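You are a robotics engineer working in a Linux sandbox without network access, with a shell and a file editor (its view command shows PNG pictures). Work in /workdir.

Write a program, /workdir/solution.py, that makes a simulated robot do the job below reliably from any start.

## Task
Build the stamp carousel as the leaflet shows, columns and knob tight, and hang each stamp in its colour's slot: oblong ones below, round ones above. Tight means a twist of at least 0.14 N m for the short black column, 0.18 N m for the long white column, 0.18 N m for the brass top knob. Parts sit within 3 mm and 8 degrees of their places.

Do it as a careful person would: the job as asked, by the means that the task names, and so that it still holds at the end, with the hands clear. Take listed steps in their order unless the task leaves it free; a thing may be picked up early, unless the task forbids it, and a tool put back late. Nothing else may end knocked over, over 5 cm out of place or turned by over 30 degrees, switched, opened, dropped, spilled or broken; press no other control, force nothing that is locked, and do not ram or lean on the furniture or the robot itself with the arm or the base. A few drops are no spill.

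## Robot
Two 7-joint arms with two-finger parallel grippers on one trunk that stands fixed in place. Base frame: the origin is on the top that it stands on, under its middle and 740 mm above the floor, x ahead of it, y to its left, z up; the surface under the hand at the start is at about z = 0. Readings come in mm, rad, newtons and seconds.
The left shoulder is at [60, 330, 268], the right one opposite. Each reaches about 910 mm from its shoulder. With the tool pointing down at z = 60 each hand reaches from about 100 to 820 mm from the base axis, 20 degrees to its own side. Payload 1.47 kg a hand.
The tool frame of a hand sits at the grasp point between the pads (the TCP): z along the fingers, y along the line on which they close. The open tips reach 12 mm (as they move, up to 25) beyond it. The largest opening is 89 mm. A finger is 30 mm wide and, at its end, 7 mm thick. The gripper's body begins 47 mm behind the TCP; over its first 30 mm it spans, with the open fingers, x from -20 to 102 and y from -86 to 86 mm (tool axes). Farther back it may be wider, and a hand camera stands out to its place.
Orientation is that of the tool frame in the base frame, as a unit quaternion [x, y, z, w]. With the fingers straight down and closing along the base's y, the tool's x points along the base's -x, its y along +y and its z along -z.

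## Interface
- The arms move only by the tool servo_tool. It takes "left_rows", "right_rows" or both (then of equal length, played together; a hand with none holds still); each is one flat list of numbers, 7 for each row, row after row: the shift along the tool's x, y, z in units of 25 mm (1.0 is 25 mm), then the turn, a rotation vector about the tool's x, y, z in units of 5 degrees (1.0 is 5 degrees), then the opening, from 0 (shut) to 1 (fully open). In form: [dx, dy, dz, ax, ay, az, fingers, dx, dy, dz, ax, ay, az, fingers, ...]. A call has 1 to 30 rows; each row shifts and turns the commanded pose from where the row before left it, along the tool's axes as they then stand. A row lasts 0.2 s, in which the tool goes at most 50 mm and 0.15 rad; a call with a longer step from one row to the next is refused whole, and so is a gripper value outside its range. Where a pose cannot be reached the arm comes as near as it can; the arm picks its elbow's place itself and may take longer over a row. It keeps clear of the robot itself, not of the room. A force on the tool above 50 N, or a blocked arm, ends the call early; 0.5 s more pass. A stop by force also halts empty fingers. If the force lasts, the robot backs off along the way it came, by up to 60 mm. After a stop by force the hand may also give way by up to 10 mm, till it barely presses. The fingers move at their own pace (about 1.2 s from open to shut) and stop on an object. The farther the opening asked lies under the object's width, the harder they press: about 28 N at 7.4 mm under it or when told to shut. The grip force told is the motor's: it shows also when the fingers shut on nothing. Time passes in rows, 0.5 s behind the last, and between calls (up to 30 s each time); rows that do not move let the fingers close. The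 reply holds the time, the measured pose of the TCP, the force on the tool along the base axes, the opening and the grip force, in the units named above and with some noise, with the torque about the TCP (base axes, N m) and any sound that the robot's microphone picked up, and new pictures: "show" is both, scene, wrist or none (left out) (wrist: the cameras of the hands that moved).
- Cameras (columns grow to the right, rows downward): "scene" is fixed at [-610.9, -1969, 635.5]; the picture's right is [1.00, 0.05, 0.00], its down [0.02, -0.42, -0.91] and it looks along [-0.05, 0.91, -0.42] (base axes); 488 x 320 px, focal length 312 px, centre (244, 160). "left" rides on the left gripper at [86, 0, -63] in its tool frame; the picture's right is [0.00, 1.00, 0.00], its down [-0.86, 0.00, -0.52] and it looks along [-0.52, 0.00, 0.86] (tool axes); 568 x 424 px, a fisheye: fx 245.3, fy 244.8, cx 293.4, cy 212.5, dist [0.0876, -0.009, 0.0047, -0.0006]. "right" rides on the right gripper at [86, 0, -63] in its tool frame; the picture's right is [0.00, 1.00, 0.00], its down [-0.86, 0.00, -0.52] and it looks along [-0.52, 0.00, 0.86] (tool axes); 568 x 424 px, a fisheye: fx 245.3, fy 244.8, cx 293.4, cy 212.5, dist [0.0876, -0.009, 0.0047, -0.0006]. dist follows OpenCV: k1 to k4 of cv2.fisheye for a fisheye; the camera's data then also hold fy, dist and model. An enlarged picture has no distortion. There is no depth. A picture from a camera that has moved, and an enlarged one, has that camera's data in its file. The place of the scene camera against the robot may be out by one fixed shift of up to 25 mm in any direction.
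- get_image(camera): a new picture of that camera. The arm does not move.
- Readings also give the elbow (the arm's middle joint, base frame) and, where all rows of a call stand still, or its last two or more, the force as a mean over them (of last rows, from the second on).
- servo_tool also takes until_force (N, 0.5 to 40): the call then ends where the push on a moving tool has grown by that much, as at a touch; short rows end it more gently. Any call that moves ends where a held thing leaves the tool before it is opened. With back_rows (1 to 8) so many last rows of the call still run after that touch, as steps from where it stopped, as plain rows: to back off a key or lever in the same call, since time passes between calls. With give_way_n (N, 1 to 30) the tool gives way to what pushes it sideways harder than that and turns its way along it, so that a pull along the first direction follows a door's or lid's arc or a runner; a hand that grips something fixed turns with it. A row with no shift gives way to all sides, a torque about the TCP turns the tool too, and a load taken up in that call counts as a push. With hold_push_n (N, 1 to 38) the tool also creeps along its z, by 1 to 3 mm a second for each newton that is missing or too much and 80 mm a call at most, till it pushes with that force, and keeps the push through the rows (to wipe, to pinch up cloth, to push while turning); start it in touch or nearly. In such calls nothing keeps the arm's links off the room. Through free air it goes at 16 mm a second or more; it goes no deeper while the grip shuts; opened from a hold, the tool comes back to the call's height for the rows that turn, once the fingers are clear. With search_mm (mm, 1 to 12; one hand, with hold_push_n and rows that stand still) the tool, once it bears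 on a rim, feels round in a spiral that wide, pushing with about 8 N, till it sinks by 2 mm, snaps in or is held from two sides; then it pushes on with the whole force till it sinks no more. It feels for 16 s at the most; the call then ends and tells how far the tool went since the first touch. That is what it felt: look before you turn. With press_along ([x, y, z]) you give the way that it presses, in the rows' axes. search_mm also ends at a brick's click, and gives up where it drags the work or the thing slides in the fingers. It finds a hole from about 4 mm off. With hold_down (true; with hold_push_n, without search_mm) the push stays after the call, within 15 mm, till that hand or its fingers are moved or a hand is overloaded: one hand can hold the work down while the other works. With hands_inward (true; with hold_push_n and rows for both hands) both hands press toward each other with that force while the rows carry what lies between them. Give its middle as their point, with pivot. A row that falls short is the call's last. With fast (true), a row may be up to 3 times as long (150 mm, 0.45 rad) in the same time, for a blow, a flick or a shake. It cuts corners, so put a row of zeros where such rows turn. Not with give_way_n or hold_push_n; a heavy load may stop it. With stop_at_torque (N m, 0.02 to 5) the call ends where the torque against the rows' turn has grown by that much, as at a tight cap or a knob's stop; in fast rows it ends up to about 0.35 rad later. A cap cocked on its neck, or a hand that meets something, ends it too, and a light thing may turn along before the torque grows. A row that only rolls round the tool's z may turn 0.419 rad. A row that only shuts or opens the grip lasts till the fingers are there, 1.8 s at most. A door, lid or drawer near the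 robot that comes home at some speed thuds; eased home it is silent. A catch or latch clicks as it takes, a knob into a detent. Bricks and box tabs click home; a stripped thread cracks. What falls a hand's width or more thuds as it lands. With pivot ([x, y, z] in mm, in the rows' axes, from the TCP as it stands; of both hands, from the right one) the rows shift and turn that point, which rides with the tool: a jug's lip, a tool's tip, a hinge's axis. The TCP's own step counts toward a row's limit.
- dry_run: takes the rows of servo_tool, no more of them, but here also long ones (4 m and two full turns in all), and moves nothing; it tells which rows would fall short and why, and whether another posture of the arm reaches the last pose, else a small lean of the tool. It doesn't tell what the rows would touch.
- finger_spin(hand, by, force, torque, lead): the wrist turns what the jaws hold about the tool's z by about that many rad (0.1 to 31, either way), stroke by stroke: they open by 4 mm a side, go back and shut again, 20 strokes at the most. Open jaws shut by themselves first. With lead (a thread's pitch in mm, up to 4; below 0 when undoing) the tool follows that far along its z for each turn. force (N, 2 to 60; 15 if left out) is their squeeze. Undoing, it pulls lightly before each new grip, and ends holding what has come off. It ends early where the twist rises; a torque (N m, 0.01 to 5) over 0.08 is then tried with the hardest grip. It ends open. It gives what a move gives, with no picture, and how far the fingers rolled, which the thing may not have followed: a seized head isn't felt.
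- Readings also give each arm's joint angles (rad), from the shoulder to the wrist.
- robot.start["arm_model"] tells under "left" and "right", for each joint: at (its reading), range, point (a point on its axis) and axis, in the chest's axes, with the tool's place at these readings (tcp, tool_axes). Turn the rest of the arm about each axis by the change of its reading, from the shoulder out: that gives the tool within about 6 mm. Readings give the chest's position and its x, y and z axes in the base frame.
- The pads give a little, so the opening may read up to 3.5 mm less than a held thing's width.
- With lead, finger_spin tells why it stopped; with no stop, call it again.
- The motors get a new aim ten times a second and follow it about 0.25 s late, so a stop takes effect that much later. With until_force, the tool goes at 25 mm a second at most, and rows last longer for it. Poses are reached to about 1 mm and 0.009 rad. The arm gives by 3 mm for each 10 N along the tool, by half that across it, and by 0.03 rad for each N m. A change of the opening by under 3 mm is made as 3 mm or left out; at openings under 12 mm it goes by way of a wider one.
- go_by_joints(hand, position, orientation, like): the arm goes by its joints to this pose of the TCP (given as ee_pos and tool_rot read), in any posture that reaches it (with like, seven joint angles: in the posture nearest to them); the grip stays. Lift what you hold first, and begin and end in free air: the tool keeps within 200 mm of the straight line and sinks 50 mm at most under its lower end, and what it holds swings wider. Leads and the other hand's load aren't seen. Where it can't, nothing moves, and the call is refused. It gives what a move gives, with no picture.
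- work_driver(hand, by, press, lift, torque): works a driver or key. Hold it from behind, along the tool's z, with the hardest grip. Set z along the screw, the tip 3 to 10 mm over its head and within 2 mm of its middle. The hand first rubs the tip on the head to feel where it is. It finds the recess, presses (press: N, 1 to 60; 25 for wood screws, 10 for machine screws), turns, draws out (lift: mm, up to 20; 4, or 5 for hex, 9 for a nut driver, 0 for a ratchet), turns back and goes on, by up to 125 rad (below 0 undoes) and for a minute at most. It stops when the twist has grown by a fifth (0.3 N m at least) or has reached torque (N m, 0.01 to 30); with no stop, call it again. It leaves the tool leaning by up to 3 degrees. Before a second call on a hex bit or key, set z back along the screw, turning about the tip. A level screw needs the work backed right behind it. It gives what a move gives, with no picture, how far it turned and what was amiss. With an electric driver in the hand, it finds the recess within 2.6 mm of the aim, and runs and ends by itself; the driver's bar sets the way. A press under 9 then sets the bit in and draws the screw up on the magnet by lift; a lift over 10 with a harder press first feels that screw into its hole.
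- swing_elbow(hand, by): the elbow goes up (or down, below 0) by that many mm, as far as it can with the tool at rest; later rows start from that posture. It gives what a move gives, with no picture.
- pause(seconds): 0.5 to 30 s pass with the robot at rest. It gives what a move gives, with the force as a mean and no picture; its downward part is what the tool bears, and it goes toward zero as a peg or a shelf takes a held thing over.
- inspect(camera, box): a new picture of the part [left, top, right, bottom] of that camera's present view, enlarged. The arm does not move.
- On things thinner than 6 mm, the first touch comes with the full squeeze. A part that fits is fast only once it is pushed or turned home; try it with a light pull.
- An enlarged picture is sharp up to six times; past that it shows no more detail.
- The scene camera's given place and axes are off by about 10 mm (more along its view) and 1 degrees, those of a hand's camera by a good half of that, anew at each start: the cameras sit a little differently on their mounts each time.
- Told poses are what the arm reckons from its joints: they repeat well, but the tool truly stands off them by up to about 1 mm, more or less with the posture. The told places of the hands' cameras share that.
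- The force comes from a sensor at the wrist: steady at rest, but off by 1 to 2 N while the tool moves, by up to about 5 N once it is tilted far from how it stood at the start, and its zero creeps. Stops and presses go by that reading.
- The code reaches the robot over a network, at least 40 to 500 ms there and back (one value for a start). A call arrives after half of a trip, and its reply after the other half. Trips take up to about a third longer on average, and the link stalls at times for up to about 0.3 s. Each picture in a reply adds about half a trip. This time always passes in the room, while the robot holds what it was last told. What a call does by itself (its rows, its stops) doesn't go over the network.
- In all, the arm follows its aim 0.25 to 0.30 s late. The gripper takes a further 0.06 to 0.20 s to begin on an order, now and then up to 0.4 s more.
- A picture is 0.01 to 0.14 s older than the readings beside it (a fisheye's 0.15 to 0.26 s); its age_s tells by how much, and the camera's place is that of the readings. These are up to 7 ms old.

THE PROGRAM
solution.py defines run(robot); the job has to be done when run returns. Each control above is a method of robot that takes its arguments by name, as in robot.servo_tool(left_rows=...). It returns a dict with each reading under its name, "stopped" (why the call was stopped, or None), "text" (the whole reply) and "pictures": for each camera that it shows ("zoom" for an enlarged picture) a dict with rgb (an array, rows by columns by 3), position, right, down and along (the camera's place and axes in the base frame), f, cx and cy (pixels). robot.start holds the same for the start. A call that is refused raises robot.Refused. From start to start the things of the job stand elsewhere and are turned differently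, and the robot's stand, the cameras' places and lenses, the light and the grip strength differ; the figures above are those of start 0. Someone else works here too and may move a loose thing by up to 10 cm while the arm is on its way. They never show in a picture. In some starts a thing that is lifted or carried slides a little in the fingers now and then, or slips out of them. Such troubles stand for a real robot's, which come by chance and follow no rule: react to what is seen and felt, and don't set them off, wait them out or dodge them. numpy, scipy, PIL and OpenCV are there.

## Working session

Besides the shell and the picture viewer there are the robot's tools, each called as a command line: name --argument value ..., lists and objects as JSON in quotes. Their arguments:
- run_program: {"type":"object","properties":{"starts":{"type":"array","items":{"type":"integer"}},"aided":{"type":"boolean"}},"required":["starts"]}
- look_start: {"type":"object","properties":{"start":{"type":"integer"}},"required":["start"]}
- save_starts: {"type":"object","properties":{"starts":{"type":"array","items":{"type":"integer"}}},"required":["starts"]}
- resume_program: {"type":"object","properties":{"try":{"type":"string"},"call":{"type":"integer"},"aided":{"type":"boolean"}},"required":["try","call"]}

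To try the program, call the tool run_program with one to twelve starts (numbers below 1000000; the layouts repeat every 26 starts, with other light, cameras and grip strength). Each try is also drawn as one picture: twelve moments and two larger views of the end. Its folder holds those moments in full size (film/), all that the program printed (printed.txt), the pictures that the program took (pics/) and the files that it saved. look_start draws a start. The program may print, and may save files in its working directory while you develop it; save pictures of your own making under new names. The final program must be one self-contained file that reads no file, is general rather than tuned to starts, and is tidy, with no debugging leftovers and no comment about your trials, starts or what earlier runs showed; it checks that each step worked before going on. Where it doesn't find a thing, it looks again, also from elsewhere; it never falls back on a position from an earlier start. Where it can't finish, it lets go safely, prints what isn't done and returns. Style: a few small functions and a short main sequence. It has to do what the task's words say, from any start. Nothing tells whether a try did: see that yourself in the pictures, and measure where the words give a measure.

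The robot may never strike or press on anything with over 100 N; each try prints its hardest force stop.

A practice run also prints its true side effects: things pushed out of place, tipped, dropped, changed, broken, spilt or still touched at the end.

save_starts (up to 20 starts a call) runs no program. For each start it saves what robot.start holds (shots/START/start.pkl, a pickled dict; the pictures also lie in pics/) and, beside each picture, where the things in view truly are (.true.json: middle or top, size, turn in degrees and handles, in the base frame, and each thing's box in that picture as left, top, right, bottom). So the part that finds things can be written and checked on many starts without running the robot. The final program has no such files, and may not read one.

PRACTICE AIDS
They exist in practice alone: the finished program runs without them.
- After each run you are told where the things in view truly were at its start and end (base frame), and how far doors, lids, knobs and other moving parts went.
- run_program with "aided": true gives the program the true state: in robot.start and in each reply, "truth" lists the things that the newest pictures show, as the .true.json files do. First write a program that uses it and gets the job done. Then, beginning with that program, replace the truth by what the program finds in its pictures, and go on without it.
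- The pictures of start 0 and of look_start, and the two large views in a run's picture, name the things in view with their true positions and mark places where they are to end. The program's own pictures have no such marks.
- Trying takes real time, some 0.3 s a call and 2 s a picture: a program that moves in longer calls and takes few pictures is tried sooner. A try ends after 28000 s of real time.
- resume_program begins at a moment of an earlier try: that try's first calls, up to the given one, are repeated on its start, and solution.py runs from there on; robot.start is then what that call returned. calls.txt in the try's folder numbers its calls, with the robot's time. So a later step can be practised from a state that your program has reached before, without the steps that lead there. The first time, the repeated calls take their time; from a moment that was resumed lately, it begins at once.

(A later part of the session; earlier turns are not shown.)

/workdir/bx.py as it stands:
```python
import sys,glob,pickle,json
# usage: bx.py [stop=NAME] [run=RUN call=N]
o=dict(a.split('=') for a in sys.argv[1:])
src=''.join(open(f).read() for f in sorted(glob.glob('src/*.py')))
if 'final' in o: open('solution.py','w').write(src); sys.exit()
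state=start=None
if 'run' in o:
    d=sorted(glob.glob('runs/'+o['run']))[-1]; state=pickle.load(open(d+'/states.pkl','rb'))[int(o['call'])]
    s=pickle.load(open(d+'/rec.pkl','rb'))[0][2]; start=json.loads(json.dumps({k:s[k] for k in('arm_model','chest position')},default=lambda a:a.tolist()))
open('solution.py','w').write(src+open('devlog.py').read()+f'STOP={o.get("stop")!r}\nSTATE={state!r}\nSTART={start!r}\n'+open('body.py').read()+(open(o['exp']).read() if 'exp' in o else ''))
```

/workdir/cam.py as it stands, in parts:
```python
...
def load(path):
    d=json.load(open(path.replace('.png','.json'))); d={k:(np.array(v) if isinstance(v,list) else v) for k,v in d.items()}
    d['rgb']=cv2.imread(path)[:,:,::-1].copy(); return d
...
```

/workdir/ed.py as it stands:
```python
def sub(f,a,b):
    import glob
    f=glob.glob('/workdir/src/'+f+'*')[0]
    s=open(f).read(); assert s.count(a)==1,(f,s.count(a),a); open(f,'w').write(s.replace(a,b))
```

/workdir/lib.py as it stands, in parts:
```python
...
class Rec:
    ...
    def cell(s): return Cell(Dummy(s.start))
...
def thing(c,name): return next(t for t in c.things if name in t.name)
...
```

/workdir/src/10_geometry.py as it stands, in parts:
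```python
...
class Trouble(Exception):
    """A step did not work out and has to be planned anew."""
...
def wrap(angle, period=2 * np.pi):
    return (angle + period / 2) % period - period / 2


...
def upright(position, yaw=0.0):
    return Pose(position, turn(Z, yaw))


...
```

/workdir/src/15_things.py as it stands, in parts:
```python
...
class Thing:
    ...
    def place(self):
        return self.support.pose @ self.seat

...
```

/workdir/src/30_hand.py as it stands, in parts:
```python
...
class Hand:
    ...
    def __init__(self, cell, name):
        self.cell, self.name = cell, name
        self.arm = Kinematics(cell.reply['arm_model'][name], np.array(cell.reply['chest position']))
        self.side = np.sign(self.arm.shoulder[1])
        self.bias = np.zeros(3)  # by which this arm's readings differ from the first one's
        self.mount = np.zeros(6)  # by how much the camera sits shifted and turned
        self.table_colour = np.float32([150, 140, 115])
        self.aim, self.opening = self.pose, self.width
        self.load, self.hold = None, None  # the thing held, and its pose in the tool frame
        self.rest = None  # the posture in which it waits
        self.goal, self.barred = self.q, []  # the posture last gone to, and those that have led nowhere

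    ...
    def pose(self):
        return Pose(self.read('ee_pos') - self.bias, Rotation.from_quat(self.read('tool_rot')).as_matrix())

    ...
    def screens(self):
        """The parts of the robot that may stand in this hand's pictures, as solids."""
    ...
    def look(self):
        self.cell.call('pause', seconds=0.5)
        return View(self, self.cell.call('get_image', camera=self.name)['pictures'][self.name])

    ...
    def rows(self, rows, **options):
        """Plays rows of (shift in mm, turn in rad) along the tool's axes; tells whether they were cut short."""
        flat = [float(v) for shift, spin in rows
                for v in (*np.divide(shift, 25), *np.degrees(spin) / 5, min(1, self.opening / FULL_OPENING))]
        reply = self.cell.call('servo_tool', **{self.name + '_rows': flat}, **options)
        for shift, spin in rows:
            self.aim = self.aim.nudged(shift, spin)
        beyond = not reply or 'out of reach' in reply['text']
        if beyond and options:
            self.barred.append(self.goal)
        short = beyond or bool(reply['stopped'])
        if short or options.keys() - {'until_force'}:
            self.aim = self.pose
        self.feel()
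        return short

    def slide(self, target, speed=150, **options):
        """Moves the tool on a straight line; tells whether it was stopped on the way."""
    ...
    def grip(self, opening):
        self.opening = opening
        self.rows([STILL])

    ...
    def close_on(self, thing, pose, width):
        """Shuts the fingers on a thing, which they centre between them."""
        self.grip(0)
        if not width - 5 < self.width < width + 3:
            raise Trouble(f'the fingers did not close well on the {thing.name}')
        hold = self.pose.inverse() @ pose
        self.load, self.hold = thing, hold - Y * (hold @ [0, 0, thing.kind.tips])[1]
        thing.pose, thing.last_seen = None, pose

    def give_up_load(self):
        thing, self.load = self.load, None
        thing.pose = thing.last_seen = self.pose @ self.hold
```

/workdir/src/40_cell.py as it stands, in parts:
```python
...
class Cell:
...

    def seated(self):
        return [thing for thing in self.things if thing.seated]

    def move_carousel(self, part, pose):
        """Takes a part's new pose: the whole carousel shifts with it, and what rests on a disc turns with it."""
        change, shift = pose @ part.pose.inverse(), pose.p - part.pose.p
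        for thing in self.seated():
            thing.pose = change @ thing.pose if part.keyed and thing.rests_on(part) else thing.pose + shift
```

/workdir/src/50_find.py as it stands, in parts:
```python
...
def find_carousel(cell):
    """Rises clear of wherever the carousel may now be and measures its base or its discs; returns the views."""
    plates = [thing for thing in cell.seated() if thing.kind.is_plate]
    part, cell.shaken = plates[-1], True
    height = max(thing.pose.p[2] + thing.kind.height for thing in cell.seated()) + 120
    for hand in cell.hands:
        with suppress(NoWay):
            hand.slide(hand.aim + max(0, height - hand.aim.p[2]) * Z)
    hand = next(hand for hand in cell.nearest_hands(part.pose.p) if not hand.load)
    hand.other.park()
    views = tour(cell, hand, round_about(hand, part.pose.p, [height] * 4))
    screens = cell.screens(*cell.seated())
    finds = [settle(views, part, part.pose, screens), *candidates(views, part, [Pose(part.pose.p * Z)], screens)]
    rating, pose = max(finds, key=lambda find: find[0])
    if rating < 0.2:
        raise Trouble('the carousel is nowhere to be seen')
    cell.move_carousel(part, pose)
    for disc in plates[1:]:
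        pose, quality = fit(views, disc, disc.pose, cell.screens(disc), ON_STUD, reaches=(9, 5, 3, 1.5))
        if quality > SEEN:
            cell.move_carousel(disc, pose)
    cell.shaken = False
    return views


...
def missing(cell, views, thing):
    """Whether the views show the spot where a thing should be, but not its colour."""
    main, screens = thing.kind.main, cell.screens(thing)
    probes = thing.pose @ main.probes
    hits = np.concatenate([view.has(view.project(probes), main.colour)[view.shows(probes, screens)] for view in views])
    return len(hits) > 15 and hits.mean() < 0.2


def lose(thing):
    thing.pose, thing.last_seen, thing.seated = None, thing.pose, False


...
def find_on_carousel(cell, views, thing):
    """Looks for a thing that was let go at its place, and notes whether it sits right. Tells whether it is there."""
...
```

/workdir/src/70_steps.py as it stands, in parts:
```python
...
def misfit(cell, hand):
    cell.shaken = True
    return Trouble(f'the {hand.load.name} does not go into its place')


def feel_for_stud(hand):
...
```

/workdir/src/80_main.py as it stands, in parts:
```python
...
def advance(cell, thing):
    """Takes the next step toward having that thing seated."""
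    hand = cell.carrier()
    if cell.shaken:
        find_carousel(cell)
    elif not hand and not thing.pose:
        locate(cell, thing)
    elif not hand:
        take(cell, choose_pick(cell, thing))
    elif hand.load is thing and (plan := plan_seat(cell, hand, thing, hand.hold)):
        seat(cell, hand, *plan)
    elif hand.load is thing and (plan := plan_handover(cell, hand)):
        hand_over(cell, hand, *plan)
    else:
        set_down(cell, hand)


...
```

```bash
cd /workdir && python3 - <<'E'
from ed import sub
sub('70','''    """Lowers a disc over the stud of its column, which has a thin tip and then a shoulder."""
    touched = hand.slide(''','''    """Lowers a disc over the stud of its column, which has a thin tip and then a shoulder, and turns it true."""
    disc, touched = hand.load, hand.slide(''')
sub('70','''    hand.give_up_load()
    hand.grip(hand.width + 14)


def screw_on''','''    hand.give_up_load()
    if find_on_carousel(cell, [hand.look()], disc):
        spin = np.clip(wrap(disc.place.yaw - disc.pose.yaw), -0.25, 0.25)
        hand.slide(upright(disc.place.p, spin) @ (hand.pose - disc.place.p))
        disc.pose = disc.last_seen = upright(disc.pose.p, disc.pose.yaw + spin)
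    hand.grip(hand.width + 14)


def screw_on''')
E
grep -n "!!" runs/034_start{47,37,39,31,26}/log.txt | cut -c1-150
```

```text
runs/034_start47/log.txt:296:# !! Trying again: the orange oblong stamp does not seem to sit right.
runs/034_start47/log.txt:447:# !! Trying again: the teal oblong stamp does not seem to sit right.
runs/034_start47/log.txt:507:# !! Trying again: the blue oblong stamp does not go into its place.
runs/034_start47/log.txt:545:# !! Trying again: the blue oblong stamp does not go into its place.
runs/034_start47/log.txt:582:# !! Trying again: the blue oblong stamp does not go into its place.
runs/034_start47/log.txt:620:# !! Trying again: the blue oblong stamp does not go into its place.
runs/034_start47/log.txt:658:# !! Trying again: the blue oblong stamp does not go into its place.
runs/034_start47/log.txt:696:# !! Trying again: the blue oblong stamp does not go into its place.
runs/034_start47/log.txt:732:# !! Trying again: the blue oblong stamp does not seem to sit right.
runs/034_start47/log.txt:768:# !! Trying again: the fingers touched something on their way to the blue oblong stamp.
runs/034_start47/log.txt:779:# !! Trying again: the fingers touched something on their way to the blue oblong stamp.
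runs/034_start47/log.txt:790:# !! Trying again: the fingers touched something on their way to the blue oblong stamp.
runs/034_start47/log.txt:795:# !! Not done: blue oblong stamp, purple oblong stamp, black oblong stamp, small disc, brass knob, red round stamp, white
runs/034_start37/log.txt:489:# !! Trying again: the blue oblong stamp does not seem to sit right.
runs/034_start37/log.txt:520:# !! Trying again: no hand gets at the purple oblong stamp.
runs/034_start37/log.txt:524:# !! Trying again: no hand gets at the purple oblong stamp.
runs/034_start37/log.txt:528:# !! Trying again: no hand gets at the purple oblong stamp.
runs/034_start37/log.txt:532:# !! Trying again: no hand gets at the purple oblong stamp.
runs/034_start37/log.txt:536:# !! Trying again: no hand gets at the purple oblong stamp.
runs/034_start37/log.txt:540:# !! Trying again: no hand gets at the purple oblong stamp.
runs/034_start37/log.txt:543:# !! Trying again: no hand gets at the purple oblong stamp.
runs/034_start37/log.txt:546:# !! Trying again: no hand gets at the purple oblong stamp.
runs/034_start37/log.txt:549:# !! Trying again: no hand gets at the purple oblong stamp.
runs/034_start37/log.txt:552:# !! Trying again: no hand gets at the purple oblong stamp.
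runs/034_start37/log.txt:556:# !! Not done: purple oblong stamp, black oblong stamp, small disc, brass knob, red round stamp, white round stamp, green
runs/034_start39/log.txt:415:# !! Trying again: the teal oblong stamp does not go into its place.
runs/034_start39/log.txt:454:# !! Trying again: the teal oblong stamp does not go into its place.
runs/034_start39/log.txt:493:# !! Trying again: the teal oblong stamp does not go into its place.
runs/034_start39/log.txt:532:# !! Trying again: the teal oblong stamp does not go into its place.
runs/034_start39/log.txt:637:# !! Trying again: the purple oblong stamp does not seem to sit right.
runs/034_start39/log.txt:917:# !! Trying again: the blue round stamp is not where it was.
runs/034_start39/log.txt:1027:# !! The carousel is built and all stamps hang in their slots.
runs/034_start31/log.txt:628:# !! Trying again: the purple oblong stamp does not go into its place.
runs/034_start31/log.txt:670:# !! Trying again: the purple oblong stamp does not go into its place.
runs/034_start31/log.txt:712:# !! Trying again: the purple oblong stamp does not go into its place.
runs/034_start31/log.txt:754:# !! Trying again: the purple oblong stamp does not go into its place.
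runs/034_start31/log.txt:796:# !! Trying again: the purple oblong stamp does not go into its place.
runs/034_start31/log.txt:838:# !! Trying again: the purple oblong stamp does not go into its place.
runs/034_start31/log.txt:880:# !! Trying again: the purple oblong stamp does not go into its place.
runs/034_start31/log.txt:922:# !! Trying again: the purple oblong stamp does not go into its place.
runs/034_start31/log.txt:964:# !! Trying again: the purple oblong stamp does not go into its place.
runs/034_start31/log.txt:1006:# !! Trying again: the purple oblong stamp does not go into its place.
runs/034_start31/log.txt:1021:# !! Not done: purple oblong stamp, black oblong stamp, small disc, brass knob, red round stamp, white round stamp, gree
runs/034_start26/log.txt:667:# !! Trying again: no hand gets at the yellow round stamp.
runs/034_start26/log.txt:671:# !! Trying again: no hand gets at the yellow round stamp.
runs/034_start26/log.txt:675:# !! Trying again: no hand gets at the yellow round stamp.
runs/034_start26/log.txt:679:# !! Trying again: no hand gets at the yellow round stamp.
runs/034_start26/log.txt:682:# !! Trying again: no hand gets at the yellow round stamp.
runs/034_start26/log.txt:685:# !! Trying again: no hand gets at the yellow round stamp.
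runs/034_start26/log.txt:688:# !! Trying again: no hand gets at the yellow round stamp.
runs/034_start26/log.txt:691:# !! Trying again: no hand gets at the yellow round stamp.
runs/034_start26/log.txt:694:# !! Trying again: no hand gets at the yellow round stamp.
runs/034_start26/log.txt:697:# !! Trying again: no hand gets at the yellow round stamp.
runs/034_start26/log.txt:701:# !! Not done: yellow round stamp, blue round stamp, black round stamp
```

```bash
cd /workdir && for a in "47 296" "47 447" "37 489" "39 637"; do set -- $a; echo "--- $1"; sed -n "$(($2-17)),$(($2+26))p" runs/034_start$1/log.txt | grep -v "get_image\|STATE\|go_by_j" | sed 's/ T\[[^]]*\]//; s/servo_tool //; s/until_force/uf/; s/stopped in.*//; s/hardest.*//; s/: /:/g' | grep "#\|uf" | cut -c1-135; done
```

```text
--- 47
# == seat orange oblong stamp right
# fit check_hold orange oblong stamp q0.76 d[-0.4 -0.1  0.7] w[-0.1  0.7 -0.6] at[337.9  75.5  90.2]
# fit check_hold orange oblong stamp q0.66 d[-0.8 -0.2  1.7] w[-0.1  0.3 -0.6] at[337.5  75.9  89.1]
# fit check_carousel large disc q0.64 d[ 0.9 -0.7  0. ] w[0.  0.  0.7] at[269.1 159.   86. ]
244 636.9 R {uf:3,n:2,d:[-8.0,0.0,30.0],o:0} p[336.1,78.3,131.9] F[0.1,-0.1,-0.6] w22.0
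245 640.3 R {uf:4,n:13,d:[-29.5,0.1,-7.9],o:0} p[317.2,101.4,131.6] F[2.3,-1.9,-1.1] w22.0
246 641.6 R {uf:2.5,n:8,d:[-8.7,0.0,-2.3],o:0} p[317.0,101.8,131.3] F[1.5,-3.1,0.5] w22.0 
247 642.9 R {uf:6,n:1,d:[-1.8,-0.0,9.9],o:0} p[317.4,100.9,127.8] F[1.8,-1.8,-0.9] w22.0 
# == check_seat orange oblong stamp
# fit find_on_carousel orange oblong stamp q0.76 d[-2.7  1.7 -0.2] w[ 0.4 -0.3  0.2] at[318.9 102.4  45.8]
# !! Trying again:the orange oblong stamp does not seem to sit right.
# == back_off 
# == find_carousel 
# fit settle large disc q0.71 d[-0.1 -0.   0. ] w[0.  0.  0.4] at[268.1 159.7  86. ]
# fit find_carousel large disc q0.73 d[ 0. -0.  0.] w[0. 0. 0.] at[268.1 159.7  86. ]
# == locate orange oblong stamp
--- 47
# fit check_hold teal oblong stamp q0.76 d[ 0.2 -0.   1.2] w[-0.2 -1.2  1.1] at[277.3 267.5  90. ]
# fit check_hold teal oblong stamp q0.76 d[ 0.3 -0.2  1. ] w[-0.5 -1.1  1.1] at[277.5 267.7  90.2]
# fit check_carousel large disc q0.56 d[ 0.1 -0.   0. ] w[0. 0. 0.] at[268.2 159.7  86. ]
367 831.6 L {uf:3,n:2,d:[-0.1,0.0,31.0],o:0} p[277.2,268.0,129.4] F[-0.2,1.0,0.3] w22.0
368 834.9 L {uf:4,n:13,d:[-30.5,-0.5,-0.1],o:0} p[275.3,238.0,128.9] F[-0.3,0.9,0.3] w22.0
369 836.8 L {uf:2.5,n:8,d:[-9.0,-0.1,-0.0],o:0} p[274.9,233.7,128.4] F[0.1,1.3,0.3] w22.0 
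370 837.9 L {uf:6,n:1,d:[0.7,-0.0,10.0],o:0} p[274.7,235.0,118.4] F[-0.3,0.9,0.3] w22.0
371 839.4 L {uf:2.5,n:4,d:[-0.0,-0.0,6.0],o:0} p[275.5,234.5,116.8] F[-0.6,1.0,1.0] w22.0 
# == check_seat teal oblong stamp
# fit find_on_carousel teal oblong stamp q0.83 d[1.8 1.1 0. ] w[-0.4  1.6  0.9] at[275.  235.3  46.1]
# !! Trying again:the teal oblong stamp does not seem to sit right.
# == back_off 
# == find_carousel 
# fit settle large disc q0.66 d[ 0.1 -0.1  0. ] w[0. 0. 0.] at[268.2 159.6  86. ]
# fit find_carousel large disc q0.72 d[0. 0. 0.] w[0. 0. 0.] at[268.2 159.6  86. ]
# == locate teal oblong stamp
--- 37
# fit check_hold blue oblong stamp q0.69 d[-0.4 -0.2  2.1] w[0.3 1.  3.4] at[192.9 235.3  89.2]
# fit check_hold blue oblong stamp q0.85 d[-1.8 -0.8  3.6] w[0.2 1.5 1.6] at[192.8 235.5  87.2]
# fit check_carousel large disc q0.77 d[-0.2 -0.2  0. ] w[ 0.   0.  -0.1] at[270.2 160.6  86. ]
400 940.5 L {uf:3,n:2,d:[-13.3,-0.4,28.0],o:0} p[195.5,241.5,137.7] F[0.1,-0.1,-1.0] w22.0
401 943.7 L {uf:4,n:13,d:[1.3,-30.5,0.2],o:0} p[217.3,219.9,137.9] F[0.1,0.3,-0.5] w22.0
402 945.7 L {uf:2.5,n:8,d:[0.4,-9.0,0.1],o:0} p[220.3,216.8,137.4] F[-0.4,0.6,-0.6] w22.0 
403 946.7 L {uf:6,n:1,d:[-4.3,0.6,9.0],o:0} p[219.5,217.6,127.6] F[0.0,-0.1,-0.9] w22.0
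404 948.1 L {uf:2.5,n:4,d:[-2.6,-0.1,5.4],o:0} p[220.2,217.4,122.1] F[0.2,0.3,-0.6] w22.0
# == check_seat blue oblong stamp
# fit find_on_carousel blue oblong stamp q0.95 d[-0.5  1.  -0.2] w[-1.4 -0.   7.3] at[217.8 213.4  45.8]
# !! Trying again:the blue oblong stamp does not seem to sit right.
# == back_off 
# == find_carousel 
# fit settle large disc q0.69 d[0. 0. 0.] w[0. 0. 0.] at[270.4 160.8  86. ]
# fit find_carousel large disc q0.76 d[0. 0. 0.] w[ 0.  0. -0.] at[270.4 160.8  86. ]
# == locate blue oblong stamp
--- 39
# fit check_hold purple oblong stamp q0.56 d[ 0.3 -0.3  0.7] w[ 0.2 -0.5 -0.4] at[207.4 -94.4  90.2]
# fit check_hold purple oblong stamp q0.72 d[ 0.5 -0.9  0.7] w[-0.2 -1.1  0.4] at[207.3 -94.8  90.2]
# fit check_carousel large disc q0.60 d[-0.   0.7  0. ] w[0.  0.  0.2] at[316.5 -91.8  86. ]
521 1073.4 L {uf:3,n:2,d:[-0.0,0.0,31.0],o:0} p[208.7,-94.5,129.0] F[0.0,0.0,-1.3] w22.0 
522 1076.7 L {uf:4,n:13,d:[-15.3,26.4,-0.1],o:0} p[239.1,-94.0,129.0] F[0.2,-0.1,-1.1] w22.0 
523 1078.7 L {uf:2.5,n:8,d:[-4.5,7.8,-0.0],o:0} p[243.8,-94.2,129.2] F[-0.9,-0.4,-1.1] w22.0 
524 1079.8 L {uf:6,n:1,d:[0.3,-0.6,10.0],o:0} p[243.1,-94.6,118.3] F[-0.2,-0.2,-1.7] w22.0 
525 1081.2 L {uf:2.5,n:4,d:[-0.0,0.0,6.0],o:0} p[243.0,-94.5,116.5] F[0.2,0.3,-0.8] w22.0 
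# == check_seat purple oblong stamp
# fit find_on_carousel purple oblong stamp q0.70 d[ 0.7 -0.8 -0.2] w[0.8 2.3 6.3] at[243.4 -94.   45.8]
# !! Trying again:the purple oblong stamp does not seem to sit right.
# == back_off 
# == find_carousel 
# fit settle large disc q0.71 d[0.1 0.  0. ] w[ 0.  0. -0.] at[316.6 -92.4  86. ]
# fit find_carousel large disc q0.79 d[-0. -0.  0.] w[ 0.  0. -0.] at[316.6 -92.4  86. ]
# == locate purple oblong stamp
```

```bash
cd /workdir && cat t38.py; for r in 034_start47 034_start37 034_start39 034_start26 033_start35; do echo $r; python3 t38.py $r | cut -c1-150; done
```

```text
# errors of the slot's place by check_carousel in seat(), against the truth (aided runs)
from lib import *
import sys
def truths(run):
    r=Rec(run); n=0; out={}; cur={}
    for name,args,rep in r.rec[1:]:
        if isinstance(rep,str): continue
        n+=1; t=rep.get('truth'); t=t['things'] if isinstance(t,dict) else t or []
        for q in t: cur[q['name'].replace('slotted ','')]=q
        out[n]=dict(cur)
    return out
def cases(run):
    T=truths(run)
    for n,caller,t,before,after,q,view,c in fits(run):
        h=c.carrier()
        if caller=='check_carousel' and h and h.load.hangs:
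            tr=T[n][t.name]; yield n,t,h,before,after,q,view,c,upright([*tr['centre'][:2],before.p[2]],np.radians(tr['yaw']))
def err(pose,true,load):
    a,b=pose@load.seat,true@load.seat
    return np.r_[(b.inverse()@a.p)[:2],np.degrees(wrap(a.yaw-b.yaw))]
if __name__=='__main__':
  for run in sys.argv[1:]:
    E=[]
    for n,t,h,before,after,q,view,c,true in cases(run):
        E.append(np.r_[err(before,true,h.load),err(after,true,h.load)])
        print(n,h.name[0],h.load.name[:10].ljust(10),'%.2f'%q,E[-1][:3],E[-1][3:],'cam rel %.0f'%np.degrees(wrap(view().hand.pose.yaw-h.load.place.yaw)))
    print('rms',np.sqrt(np.mean(np.square(E),0)),'mean',np.mean(E,0))
034_start47
217 l red oblong 0.60 [ 1.3 -0.1 -0.3] [ 1.2 -0.6 -0.3] cam rel -45
242 r orange obl 0.64 [ 1.1 -1.1 -0.3] [2.3 0.  0.4] cam rel 0
295 r yellow obl 0.65 [ 0.2 -1.2  0. ] [ 0.1 -1.2  0. ] cam rel -0
339 r green oblo 0.66 [-0.8 -1.   0. ] [-0.7 -1.  -0. ] cam rel -2
365 l teal oblon 0.56 [-1.3 -0.1  0. ] [-1.3 -0.2  0. ] cam rel -0
417 l blue oblon 0.56 [-1.2  0.9  0.1] [-1.   0.6 -0.1] cam rel 1
448 l blue oblon 0.52 [-1.2  0.7  0.3] [-1.1  1.3  0.8] cam rel 2
480 l blue oblon 0.54 [-1.2  0.4  0. ] [-0.9  0.9  0.4] cam rel 2
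511 l blue oblon 0.55 [-1.3  0.8  0.3] [-1.1  0.9  0.6] cam rel 1
543 l blue oblon 0.55 [-1.2  0.8  0.4] [-1.2  1.2  0.6] cam rel 1
575 l blue oblon 0.56 [-1.2  0.4  0.1] [-1.1  0.9  0.2] cam rel 1
607 l blue oblon 0.54 [-1.1  0.5  0.1] [-1.1  0.7  0.2] cam rel 1
rms [1.1 0.8 0.2 1.2 0.9 0.4] mean [-0.7  0.1  0.1 -0.5  0.3  0.2]
034_start37
274 l red oblong 0.68 [1.3 1.7 0.3] [1.7 1.9 0.5] cam rel 1
300 r orange obl 0.66 [1.8 0.4 0.3] [2.4 0.6 0.4] cam rel 1
323 r yellow obl 0.61 [ 1.3 -0.9  0.3] [ 1.7 -0.8  0.4] cam rel -0
346 r green oblo 0.66 [ 0.1 -1.5  0.3] [ 1.1 -1.5  0.4] cam rel 0
371 r teal oblon 0.64 [-1.3 -1.   0.3] [-0.9 -0.9  0.1] cam rel -0
398 l blue oblon 0.77 [-1.8  0.3  0.3] [-1.9  0.4  0.2] cam rel 91
rms [1.4 1.1 0.3 1.7 1.1 0.4] mean [ 0.2 -0.2  0.3  0.7 -0.   0.3]
034_start39
236 r red oblong 0.68 [1.5 0.8 0.5] [1.4 0.8 0.5] cam rel -75
262 l orange obl 0.65 [ 1.1 -0.3  0.5] [ 1.7 -0.   0.8] cam rel 0
286 r yellow obl 0.68 [ 0.1 -0.8  0.5] [ 0.1 -0.7  0.1] cam rel 1
311 r green oblo 0.64 [-1.  -0.5  0.5] [-0.9 -0.5  0.2] cam rel -0
335 r teal oblon 0.64 [-1.5  0.6  0.5] [-1.4  0.9  0.3] cam rel 1
368 r teal oblon 0.67 [-1.5  0.1  0. ] [-1.4 -0.1 -0.3] cam rel 2
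401 r teal oblon 0.70 [-1.4  0.4  0.2] [-1.2 -0.  -0.1] cam rel 1
434 r teal oblon 0.64 [-1.6 -0.2 -0.3] [-1.2 -0.2 -0.4] cam rel 2
467 r teal oblon 0.64 [-1.4  0.6  0.1] [-0.9  0.5 -0.2] cam rel 5
491 r blue oblon 0.69 [-0.6  1.5  0.1] [0.3 1.6 0.2] cam rel -1
519 l purple obl 0.60 [0.5 1.6 0.1] [0.5 1.1 0.3] cam rel -60
573 r black oblo 0.74 [1.3 0.8 0. ] [2.2 1.8 0.6] cam rel -2
664 r red round  0.68 [ 1.1 -0.  -0.2] [ 1.7  0.4 -0.2] cam rel 0
688 r white roun 0.58 [ 0.6 -1.  -0.2] [ 0.2 -0.8 -0.4] cam rel 15
714 r green roun 0.64 [-0.4 -1.1 -0.2] [ 0.5 -0.5 -0. ] cam rel 0
739 r yellow rou 0.64 [-1.1 -0.2 -0.2] [-1.7 -0.  -0.4] cam rel 15
773 r blue round 0.58 [-0.6  0.7 -0.2] [-0.5  1.4  0.1] cam rel 15
800 l black roun 0.58 [ 0.4  0.8 -0.2] [ 1.1  0.2 -0.1] cam rel -30
804 l black roun 0.52 [ 0.4  0.8 -0.2] [1.4 2.1 0.9] cam rel 30
808 l black roun 0.56 [ 0.4  0.8 -0.2] [0.4 1.  0.6] cam rel -30
812 l black roun 0.51 [ 0.4  0.8 -0.2] [ 1.6  1.2 -0. ] cam rel 15
rms [1.  0.8 0.3 1.2 1.  0.4] mean [-0.2  0.3  0.1  0.2  0.5  0.1]
034_start26
221 l red oblong 0.61 [0.8 1.1 0.5] [1.4 1.  0.6] cam rel -0
246 r orange obl 0.61 [ 0.8 -0.9 -0.5] [ 1.  -0.5 -0.3] cam rel -0
269 r yellow obl 0.58 [ 0.4 -1.4 -0.5] [ 0.1 -1.  -0.3] cam rel 0
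293 r green oblo 0.57 [-0.3 -1.4 -0.5] [-0.5 -1.1 -0.1] cam rel -1
317 r teal oblon 0.56 [-0.8 -1.  -0.5] [-0.8 -0.5 -0.1] cam rel -1
342 r blue oblon 0.66 [-0.8 -0.3 -0.5] [-1.  -0.3 -0.4] cam rel -27
369 l purple obl 0.57 [-0.4  0.2 -0.5] [-0.5 -0.5 -0.5] cam rel -31
394 r black oblo 0.61 [ 0.3  0.2 -0.5] [ 1.4  0.2 -0.6] cam rel 0
485 l red round  0.49 [ 1.  -0.1 -0. ] [ 0.3  0.1 -0.1] cam rel -0
511 r white roun 0.60 [ 0.4 -0.9 -0. ] [-0.1 -0.7  0. ] cam rel 15
535 r green roun 0.67 [-0.6 -0.8 -0. ] [-0.8 -0.2  0.3] cam rel 15
rms [0.6 0.9 0.4 0.8 0.7 0.4] mean [ 0.1 -0.5 -0.3  0.  -0.3 -0.1]
033_start35
209 r red oblong 0.65 [ 1.4  0.8 -0.2] [ 2.9  0.5 -0.5] cam rel 0
234 r orange obl 0.68 [ 3.1 -2.7 -1.1] [ 1.7 -0.2 -0.1] cam rel -15
257 r yellow obl 0.70 [ 2.2 -3.8 -0.6] [ 2.8 -1.4 -0.2] cam rel 1
281 r green oblo 0.67 [ 1.  -2.7  0.1] [ 1.4 -1.1 -0. ] cam rel 1
306 l teal oblon 0.63 [ 0.1 -1.8  0.1] [-0.4 -4.1 -2.7] cam rel 1
337 l teal oblon 0.58 [-1.6 -1.4 -0.2] [-0.6 -1.  -0.6] cam rel 0
361 r teal oblon 0.69 [-0.6 -1.  -0.6] [ 0.5 -0.6  0.2] cam rel -1
387 l blue oblon 0.58 [-0.2 -0.6  0.1] [-0.6  2.2  0.9] cam rel -1
413 r purple obl 0.70 [0.3 2.3 1.2] [0.4 1.8 0.2] cam rel 1
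436 r black oblo 0.75 [1.7 1.5 0.6] [2.1 1.7 0.2] cam rel 0
511 r red round  0.70 [ 0.4  0.9 -0. ] [-0.4  1.8  1.2] cam rel 0
535 r white roun 0.61 [ 1.7 -1.4 -0.5] [ 0.2 -0.5 -0.9] cam rel 15
559 r green roun 0.65 [ 0.5 -1.7 -0.4] [-0.6 -1.6 -1. ] cam rel 15
585 r yellow rou 0.62 [ 0.1 -2.5 -0.9] [-2.  -1.9 -0.3] cam rel -150
614 l yellow rou 0.43 [-2.2 -1.3  0.8] [-3.2 -1.7 -1.7] cam rel 15
639 r blue round 0.53 [-0.3 -1.6 -1.4] [-3.2 -3.8 -5.7] cam rel 15
662 r blue round 0.60 [-1.5  0.6  0.2] [-3.2  0.2 -1.1] cam rel 15
688 l black roun 0.66 [ 0.4  1.1 -0.4] [ 0.5 -1.3 -2.5] cam rel -30
rms [1.4 1.8 0.7 1.9 1.8 1.8] mean [ 0.4 -0.8 -0.2 -0.1 -0.6 -0.8]
```

```bash
cd /workdir && ls runs/034_start39; tail -c 1500 runs/034_start39/printed.txt; ls runs/034_start39/film | head -20; python3 - <<'E'
import pickle
r=[x for x in pickle.load(open('runs/034_start39/rec.pkl','rb')) if not isinstance(x[2],str)]
t=[x[2]['truth'] for x in r if x[2].get('truth')][-1]
print(t if isinstance(t,dict) else t[:3])
E
```

```text
calls.txt
film
film.png
log.txt
pics
printed.txt
rec.pkl
solution.py
states.pkl
[346] Trying again: the teal oblong stamp does not go into its place.
[379] Trying again: the teal oblong stamp does not go into its place.
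[412] Trying again: the teal oblong stamp does not go into its place.
[445] Trying again: the teal oblong stamp does not go into its place.
[529] Trying again: the purple oblong stamp does not seem to sit right.
[758] Trying again: the blue round stamp is not where it was.
[838] The carousel is built and all stamps hang in their slots.
00_0s.png
01_40s.png
02_75s.png
03_118s.png
04_169s.png
05_355s.png
06_535s.png
07_743s.png
08_1021s.png
09_1195s.png
10_1467s.png
11_1692s.png
[{'name': 'large slotted disc', 'centre': [317.0, -91.0, 94.0], 'size': [183.0, 183.0, 16.0], 'yaw': -89.0, 'tilt': 0, 'foot_top_z': [86.0, 102.0]}, {'name': 'red oblong stamp', 'centre': [317.0, -165.0, 79.0], 'size': [42.0, 22.0, 65.0], 'yaw': 1.0, 'tilt': 0, 'foot_top_z': [46.0, 111.0]}, {'name': 'orange oblong stamp', 'centre': [369.0, -144.0, 79.0], 'size': [42.0, 22.0, 65.0], 'yaw': 45.0, 'tilt': 0, 'foot_top_z': [46.0, 111.0]}]
```

```bash
cd /workdir && python3 - <<'E'
from ed import sub
sub('30','''        self.load, self.hold = None, None  # the thing held, and its pose in the tool frame
''','''        self.load, self.hold = None, None  # the thing held, and its pose in the tool frame
        self.misfits = 0  # how often the load, held as it is, would not go into its place
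''')
sub('30','''        thing.pose, thing.last_seen = None, pose
''','''        thing.pose, thing.last_seen, self.misfits = None, pose, 0
''')
sub('70','''    cell.shaken = True
    return Trouble(f'the {hand.load.name} does''','''    cell.shaken, hand.misfits = True, hand.misfits + 1
    return Trouble(f'the {hand.load.name} does''')
sub('80','elif hand.load is thing and (plan := plan_seat','elif hand.load is thing and hand.misfits < 2 and (plan := plan_seat')
sub('40','''    def seated(self):
        return [thing for thing in self.things if thing.seated]
''','''    def carousel(self):
        return [thing for thing in self.things if thing.seated or thing.pose and thing.mounted]
''')
sub('40','for thing in self.seated():','for thing in self.carousel():')
sub('50','plates = [thing for thing in cell.seated() if','plates = [thing for thing in cell.carousel() if')
sub('50','thing.kind.height for thing in cell.seated())','thing.kind.height for thing in cell.carousel())')
sub('50','screens = cell.screens(*cell.seated())','screens = cell.screens(*cell.carousel())')
sub('50','''    if rating < 0.2:
        raise Trouble('the carousel is nowhere to be seen')
''','''    if rating < 0.2:
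        if part is not cell.base and (not part.seated or missing(cell, views, part)):
            lose(part)
        raise Trouble(f'the {part.name} is nowhere to be seen')
''')
sub('70','''        lose(thing)
        cell.shaken = True
        raise Trouble(f'the {thing.name} does not seem to sit right')''','''        cell.shaken = True
        if not thing.kind.is_plate:
            lose(thing)
        raise Trouble(f'the {thing.name} does not seem to sit right')''')
E
grep -n "seated()" src/* body.py t12.py
```

```text
(no output)
```

```bash
cd /workdir && python3 - <<'E'
from ed import sub
sub('50','if part is not cell.base and (not part.seated or missing(cell, views, part)):','if not part.seated:')
E
python3 t12.py 6 && python3 bx.py
```

```text
6 OK  80 411 9s Rblro/l27/p6
```

run_program --starts '[28,29,30,38,40,41]' --aided true

```text
start 28: the program ran to its end; ended at 1568 s after 723 calls; force stops 0; side effects: none; picture: runs/040_start28/film.png
truly, at the start (base frame, mm): large slotted disc middle [246.0, 487.0, 8.0], turned 48.0 degrees; red oblong stamp middle [318.0, -78.0, 33.0], turned -65.0 degrees; orange oblong stamp middle [335.0, -217.0, 33.0], turned -99.0 degrees; yellow oblong stamp middle [255.0, -273.0, 33.0], turned -151.0 degrees; green oblong stamp middle [530.0, -235.0, 33.0], turned -168.0 degrees; teal oblong stamp middle [452.0, 221.0, 33.0], turned -163.0 degrees; blue oblong stamp middle [194.0, 122.0, 33.0], turned 129.0 degrees; purple oblong stamp middle [195.0, -148.0, 33.0], turned -62.0 degrees; black oblong stamp middle [325.0, -310.0, 33.0], turned -14.0 degrees; small slotted disc middle [562.0, 519.0, 8.0], turned 109.0 degrees; red round stamp middle [412.0, -175.0, 33.0], turned 90.0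 degrees; white round stamp middle [167.0, -214.0, 33.0], turned -1.0 degrees; green round stamp middle [390.0, -76.0, 33.0], turned -156.0 degrees; yellow round stamp middle [205.0, -332.0, 33.0], turned 126.0 degrees; blue round stamp middle [434.0, 51.0, 33.0], turned 86.0 degrees; black round stamp middle [156.0, -409.0, 33.0], turned 68.0 degrees
truly, at the end (base frame, mm): large slotted disc middle [318.0, 112.0, 94.0], turned -90.0 degrees; red oblong stamp middle [318.0, 38.0, 79.0], turned 0.0 degrees; orange oblong stamp middle [371.0, 60.0, 79.0], turned 45.0 degrees; yellow oblong stamp middle [392.0, 112.0, 79.0], turned 90.0 degrees; green oblong stamp middle [370.0, 165.0, 79.0], turned 135.0 degrees; teal oblong stamp middle [318.0, 187.0, 79.0], turned 180.0 degrees; blue oblong stamp middle [264.0, 164.0, 79.0], turned -137.0 degrees; purple oblong stamp middle [243.0, 112.0, 79.0], turned -90.0 degrees; black oblong stamp middle [266.0, 60.0, 79.0], turned -45.0 degrees; small slotted disc middle [319.0, 112.0, 184.0], turned -93.0 degrees; red round stamp middle [316.0, 63.0, 169.0], turned -28.0 degrees; white round stamp middle [360.0, 86.0, 169.0], turned -125.0 degrees; green round stamp middle [362.0, 134.0, 169.0], turned -161.0 degrees; yellow round stamp middle [321.0, 161.0, 169.0], turned -73.0 degrees; blue round stamp middle [277.0, 139.0, 169.0], turned -155.0 degrees; black round stamp middle [274.0, 90.0, 169.0], turned -22.0 degrees
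[282] Trying again: the red oblong stamp is not where it was.
[723] The carousel is built and all stamps hang in their slots.

start 29: the program ran to its end; ended at 1453 s after 700 calls; force stops 0; side effects: none; picture: runs/040_start29/film.png
truly, at the start (base frame, mm): large slotted disc middle [280.0, 373.0, 8.0], turned 74.0 degrees; red oblong stamp middle [361.0, -93.0, 33.0], turned -75.0 degrees; orange oblong stamp middle [268.0, -167.0, 33.0], turned 162.0 degrees; yellow oblong stamp middle [319.0, -413.0, 33.0], turned 85.0 degrees; green oblong stamp middle [340.0, -312.0, 33.0], turned 104.0 degrees; teal oblong stamp middle [493.0, 58.0, 33.0], turned 85.0 degrees; blue oblong stamp middle [442.0, 8.0, 33.0], turned -5.0 degrees; purple oblong stamp middle [112.0, -54.0, 33.0], turned 121.0 degrees; black oblong stamp middle [363.0, -209.0, 33.0], turned -56.0 degrees; small slotted disc middle [482.0, 594.0, 8.0], turned -73.0 degrees; red round stamp middle [458.0, -341.0, 33.0], turned -102.0 degrees; white round stamp middle [504.0, -135.0, 33.0], turned -171.0 degrees; green round stamp middle [294.0, -102.0, 33.0], turned -175.0 degrees; yellow round stamp middle [295.0, -21.0, 33.0], turned -68.0 degrees; blue round stamp middle [163.0, 152.0, 33.0], turned -87.0 degrees; black round stamp middle [118.0, 84.0, 33.0], turned 179.0 degrees
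truly, at the end (base frame, mm): large slotted disc middle [318.0, 112.0, 94.0], turned -92.0 degrees; red oblong stamp middle [315.0, 38.0, 79.0], turned -3.0 degrees; orange oblong stamp middle [368.0, 57.0, 79.0], turned 43.0 degrees; yellow oblong stamp middle [392.0, 109.0, 79.0], turned 87.0 degrees; green oblong stamp middle [371.0, 163.0, 79.0], turned 133.0 degrees; teal oblong stamp middle [320.0, 186.0, 79.0], turned 176.0 degrees; blue oblong stamp middle [268.0, 167.0, 79.0], turned -138.0 degrees; purple oblong stamp middle [243.0, 115.0, 79.0], turned -94.0 degrees; black oblong stamp middle [263.0, 62.0, 79.0], turned -48.0 degrees; small slotted disc middle [317.0, 112.0, 184.0], turned -88.0 degrees; red round stamp middle [319.0, 62.0, 169.0], turned 174.0 degrees; white round stamp middle [361.0, 90.0, 169.0], turned -164.0 degrees; green round stamp middle [358.0, 138.0, 169.0], turned -172.0 degrees; yellow round stamp middle [314.0, 160.0, 169.0], turned 9.0 degrees; blue round stamp middle [274.0, 134.0, 169.0], turned 14.0 degrees; black round stamp middle [275.0, 86.0, 169.0], turned 128.0 degrees
[460] Trying again: the brass knob is not where it was.
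[469] Trying again: the brass knob is not where it was.
[621] Trying again: the blue round stamp is not where it was.
[700] The carousel is built and all stamps hang in their slots.

start 30: the program ran to its end; ended at 1023 s after 487 calls; force stops 0; side effects: none; picture: runs/040_start30/film.png
truly, at the start (base frame, mm): large slotted disc middle [251.0, 469.0, 8.0], turned 33.0 degrees; red oblong stamp middle [336.0, -18.0, 33.0], turned 150.0 degrees; orange oblong stamp middle [124.0, 100.0, 33.0], turned -27.0 degrees; yellow oblong stamp middle [432.0, 184.0, 33.0], turned 121.0 degrees; green oblong stamp middle [166.0, -276.0, 33.0], turned 121.0 degrees; teal oblong stamp middle [403.0, -347.0, 33.0], turned -168.0 degrees; blue oblong stamp middle [263.0, 3.0, 33.0], turned -4.0 degrees; purple oblong stamp middle [249.0, -167.0, 33.0], turned 143.0 degrees; black oblong stamp middle [478.0, -219.0, 33.0], turned 23.0 degrees; small slotted disc middle [589.0, 523.0, 8.0], turned 108.0 degrees; red round stamp middle [398.0, -116.0, 33.0], turned -141.0 degrees; white round stamp middle [464.0, -59.0, 33.0], turned 96.0 degrees; green round stamp middle [53.0, -125.0, 33.0], turned -87.0 degrees; yellow round stamp middle [389.0, -182.0, 33.0], turned -129.0 degrees; blue round stamp middle [447.0, 68.0, 33.0], turned -79.0 degrees; black round stamp middle [312.0, -177.0, 33.0], turned 9.0 degrees
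truly, at the end (base frame, mm): large slotted disc middle [318.0, 112.0, 94.0], turned -90.0 degrees; red oblong stamp middle [317.0, 38.0, 79.0], turned 0.0 degrees; orange oblong stamp middle [370.0, 59.0, 79.0], turned 45.0 degrees; yellow oblong stamp middle [140.0, 2.0, 11.0], turned 31.0 degrees; green oblong stamp middle [166.0, -276.0, 33.0], turned 121.0 degrees; teal oblong stamp middle [403.0, -347.0, 33.0], turned -168.0 degrees; blue oblong stamp middle [467.0, -138.0, 33.0], turned 42.0 degrees; purple oblong stamp middle [249.0, -167.0, 33.0], turned 143.0 degrees; black oblong stamp middle [478.0, -219.0, 33.0], turned 23.0 degrees; small slotted disc middle [589.0, 523.0, 8.0], turned 108.0 degrees; red round stamp middle [398.0, -116.0, 33.0], turned -141.0 degrees; white round stamp middle [464.0, -59.0, 33.0], turned 96.0 degrees; green round stamp middle [53.0, -125.0, 33.0], turned -87.0 degrees; yellow round stamp middle [389.0, -182.0, 33.0], turned -129.0 degrees; blue round stamp middle [292.0, -89.0, 33.0], turned -117.0 degrees; black round stamp middle [312.0, -177.0, 33.0], turned 9.0 degrees
[319] Trying again: the yellow oblong stamp is not where it was.
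[374] Trying again: the yellow oblong stamp is nowhere to be seen.
[432] Trying again: the yellow oblong stamp is nowhere to be seen.
[487] Trying again: the yellow oblong stamp is nowhere to be seen.

start 38: the program ran to its end; ended at 1412 s after 662 calls; force stops 0; side effects: none; picture: runs/040_start38/film.png
truly, at the start (base frame, mm): large slotted disc middle [255.0, 349.0, 8.0], turned 62.0 degrees; red oblong stamp middle [382.0, -353.0, 33.0], turned -14.0 degrees; orange oblong stamp middle [402.0, -215.0, 33.0], turned 27.0 degrees; yellow oblong stamp middle [129.0, -77.0, 33.0], turned -135.0 degrees; green oblong stamp middle [271.0, -332.0, 33.0], turned 178.0 degrees; teal oblong stamp middle [261.0, -272.0, 33.0], turned -106.0 degrees; blue oblong stamp middle [184.0, -8.0, 33.0], turned -87.0 degrees; purple oblong stamp middle [148.0, -160.0, 33.0], turned -58.0 degrees; black oblong stamp middle [351.0, -288.0, 33.0], turned -70.0 degrees; small slotted disc middle [515.0, 457.0, 8.0], turned -155.0 degrees; red round stamp middle [337.0, -465.0, 33.0], turned -97.0 degrees; white round stamp middle [240.0, -438.0, 33.0], turned -1.0 degrees; green round stamp middle [441.0, -365.0, 33.0], turned -84.0 degrees; yellow round stamp middle [397.0, -474.0, 33.0], turned 100.0 degrees; blue round stamp middle [459.0, -85.0, 33.0], turned 72.0 degrees; black round stamp middle [496.0, -216.0, 33.0], turned 83.0 degrees
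truly, at the end (base frame, mm): large slotted disc middle [318.0, 12.0, 94.0], turned -89.0 degrees; red oblong stamp middle [319.0, -63.0, 79.0], turned 0.0 degrees; orange oblong stamp middle [371.0, -41.0, 79.0], turned 45.0 degrees; yellow oblong stamp middle [393.0, 11.0, 79.0], turned 90.0 degrees; green oblong stamp middle [371.0, 64.0, 79.0], turned 134.0 degrees; teal oblong stamp middle [319.0, 86.0, 79.0], turned 179.0 degrees; blue oblong stamp middle [266.0, 65.0, 79.0], turned -134.0 degrees; purple oblong stamp middle [244.0, 10.0, 79.0], turned -92.0 degrees; black oblong stamp middle [267.0, -41.0, 79.0], turned -46.0 degrees; small slotted disc middle [319.0, 12.0, 184.0], turned -92.0 degrees; red round stamp middle [317.0, -37.0, 169.0], turned -167.0 degrees; white round stamp middle [362.0, -13.0, 169.0], turned -47.0 degrees; green round stamp middle [362.0, 35.0, 169.0], turned -34.0 degrees; yellow round stamp middle [321.0, 61.0, 169.0], turned -139.0 degrees; blue round stamp middle [277.0, 38.0, 169.0], turned -151.0 degrees; black round stamp middle [276.0, -12.0, 169.0], turned -65.0 degrees
truly, parts that move: first tall cupboard door turns from 0 (shut) to 90 (open) degrees: 0 at the start, 0 to 0 on the way, 0 at the end
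[416] Trying again: the small disc is not where it was.
[662] The carousel is built and all stamps hang in their slots.

start 40: the program ran to its end; ended at 153 s after 87 calls; force stops 0; side effects: none; picture: runs/040_start40/film.png
truly, at the start (base frame, mm): large slotted disc middle [224.0, 395.0, 8.0], turned 90.0 degrees; red oblong stamp middle [90.0, -438.0, 33.0], turned -9.0 degrees; orange oblong stamp middle [386.0, -164.0, 33.0], turned -76.0 degrees; yellow oblong stamp middle [329.0, -126.0, 33.0], turned 0.0 degrees; green oblong stamp middle [320.0, 127.0, 33.0], turned 110.0 degrees; teal oblong stamp middle [95.0, -21.0, 33.0], turned -34.0 degrees; blue oblong stamp middle [224.0, -365.0, 33.0], turned -115.0 degrees; purple oblong stamp middle [469.0, -168.0, 33.0], turned -151.0 degrees; black oblong stamp middle [531.0, -321.0, 33.0], turned 76.0 degrees; small slotted disc middle [577.0, 378.0, 8.0], turned 146.0 degrees; red round stamp middle [439.0, -386.0, 33.0], turned -90.0 degrees; white round stamp middle [205.0, -293.0, 33.0], turned 47.0 degrees; green round stamp middle [310.0, -356.0, 33.0], turned 99.0 degrees; yellow round stamp middle [116.0, -104.0, 33.0], turned -124.0 degrees; blue round stamp middle [367.0, -379.0, 33.0], turned -11.0 degrees; black round stamp middle [291.0, -241.0, 33.0], turned -164.0 degrees
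truly, at the end (base frame, mm): large slotted disc middle [224.0, 395.0, 8.0], turned 90.0 degrees; red oblong stamp middle [90.0, -438.0, 33.0], turned -9.0 degrees; orange oblong stamp middle [386.0, -164.0, 33.0], turned -76.0 degrees; yellow oblong stamp middle [329.0, -126.0, 33.0], turned 0.0 degrees; green oblong stamp middle [320.0, 127.0, 33.0], turned 110.0 degrees; teal oblong stamp middle [95.0, -21.0, 33.0], turned -34.0 degrees; blue oblong stamp middle [224.0, -365.0, 33.0], turned -115.0 degrees; purple oblong stamp middle [469.0, -168.0, 33.0], turned -151.0 degrees; black oblong stamp middle [531.0, -321.0, 33.0], turned 76.0 degrees; small slotted disc middle [293.0, 236.0, 8.0], turned 118.0 degrees; red round stamp middle [439.0, -386.0, 33.0], turned -90.0 degrees; white round stamp middle [205.0, -293.0, 33.0], turned 47.0 degrees; green round stamp middle [310.0, -356.0, 33.0], turned 99.0 degrees; yellow round stamp middle [116.0, -104.0, 33.0], turned -124.0 degrees; blue round stamp middle [367.0, -379.0, 33.0], turned -11.0 degrees; black round stamp middle [291.0, -241.0, 33.0], turned -164.0 degrees
truly, parts that move: first tall cupboard door turns from 0 (shut) to 90 (open) degrees: 0 at the start, 0 to 0 on the way, 0 at the end
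[80] Trying again: no hand gets at the short black column.
[81] Trying again: no hand gets at the short black column.
[82] Trying again: no hand gets at the short black column.
[83] Trying again: no hand gets at the short black column.
[84] Trying again: no hand gets at the short black column.
[85] Trying again: no hand gets at the short black column.
[86] Trying again: no hand gets at the short black column.
[86] Trying again: no hand gets at the short black column.
[86] Trying again: no hand gets at the short black column.
[86] Trying again: no hand gets at the short black column.
[87] Not done: short black column, large disc, long white column, red oblong stamp, orange oblong stamp, yellow oblong stamp, green oblong stamp, teal oblong stamp, blue oblong stamp, purple oblong stamp, black oblong stamp, small disc, brass knob, red round stamp, white round stamp, green round stamp, yellow round stamp, blue round stamp, black round stamp

start 41: the program ran to its end; ended at 1524 s after 720 calls; force stops 0; side effects: none; picture: runs/040_start41/film.png
truly, at the start (base frame, mm): large slotted disc middle [245.0, 390.0, 8.0], turned -176.0 degrees; red oblong stamp middle [342.0, -259.0, 33.0], turned -71.0 degrees; orange oblong stamp middle [498.0, -76.0, 33.0], turned 135.0 degrees; yellow oblong stamp middle [307.0, -329.0, 33.0], turned -42.0 degrees; green oblong stamp middle [199.0, -120.0, 33.0], turned 82.0 degrees; teal oblong stamp middle [321.0, 206.0, 33.0], turned 113.0 degrees; blue oblong stamp middle [416.0, -141.0, 33.0], turned -128.0 degrees; purple oblong stamp middle [81.0, -178.0, 33.0], turned 38.0 degrees; black oblong stamp middle [494.0, -205.0, 33.0], turned -16.0 degrees; small slotted disc middle [465.0, 372.0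, 8.0], turned -136.0 degrees; red round stamp middle [452.0, -457.0, 33.0], turned -135.0 degrees; white round stamp middle [194.0, -304.0, 33.0], turned -92.0 degrees; green round stamp middle [424.0, -219.0, 33.0], turned 92.0 degrees; yellow round stamp middle [335.0, -117.0, 33.0], turned 135.0 degrees; blue round stamp middle [360.0, 148.0, 33.0], turned 43.0 degrees; black round stamp middle [163.0, -411.0, 33.0], turned -155.0 degrees
truly, at the end (base frame, mm): large slotted disc middle [316.0, 9.0, 94.0], turned -90.0 degrees; red oblong stamp middle [316.0, -66.0, 79.0], turned 0.0 degrees; orange oblong stamp middle [369.0, -43.0, 79.0], turned 46.0 degrees; yellow oblong stamp middle [390.0, 9.0, 79.0], turned 90.0 degrees; green oblong stamp middle [369.0, 60.0, 79.0], turned 135.0 degrees; teal oblong stamp middle [317.0, 83.0, 79.0], turned 179.0 degrees; blue oblong stamp middle [264.0, 61.0, 79.0], turned -135.0 degrees; purple oblong stamp middle [242.0, 9.0, 79.0], turned -91.0 degrees; black oblong stamp middle [263.0, -44.0, 79.0], turned -46.0 degrees; small slotted disc middle [316.0, 9.0, 184.0], turned -91.0 degrees; red round stamp middle [315.0, -41.0, 169.0], turned 166.0 degrees; white round stamp middle [359.0, -16.0, 169.0], turned -154.0 degrees; green round stamp middle [359.0, 33.0, 169.0], turned 130.0 degrees; yellow round stamp middle [317.0, 58.0, 169.0], turned -127.0 degrees; blue round stamp middle [275.0, 35.0, 169.0], turned -112.0 degrees; black round stamp middle [272.0, -15.0, 169.0], turned 89.0 degrees
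truly, parts that move: first tall cupboard door turns from 0 (shut) to 90 (open) degrees: 0 at the start, 0 to 0 on the way, 0 at the end
[68] Trying again: the short black column is not where it was.
[508] Trying again: the red round stamp slipped out of the fingers.
[598] Trying again: the yellow round stamp is not where it was.
[675] Trying again: the black round stamp does not seem to sit right.
[720] The carousel is built and all stamps hang in their slots.
```

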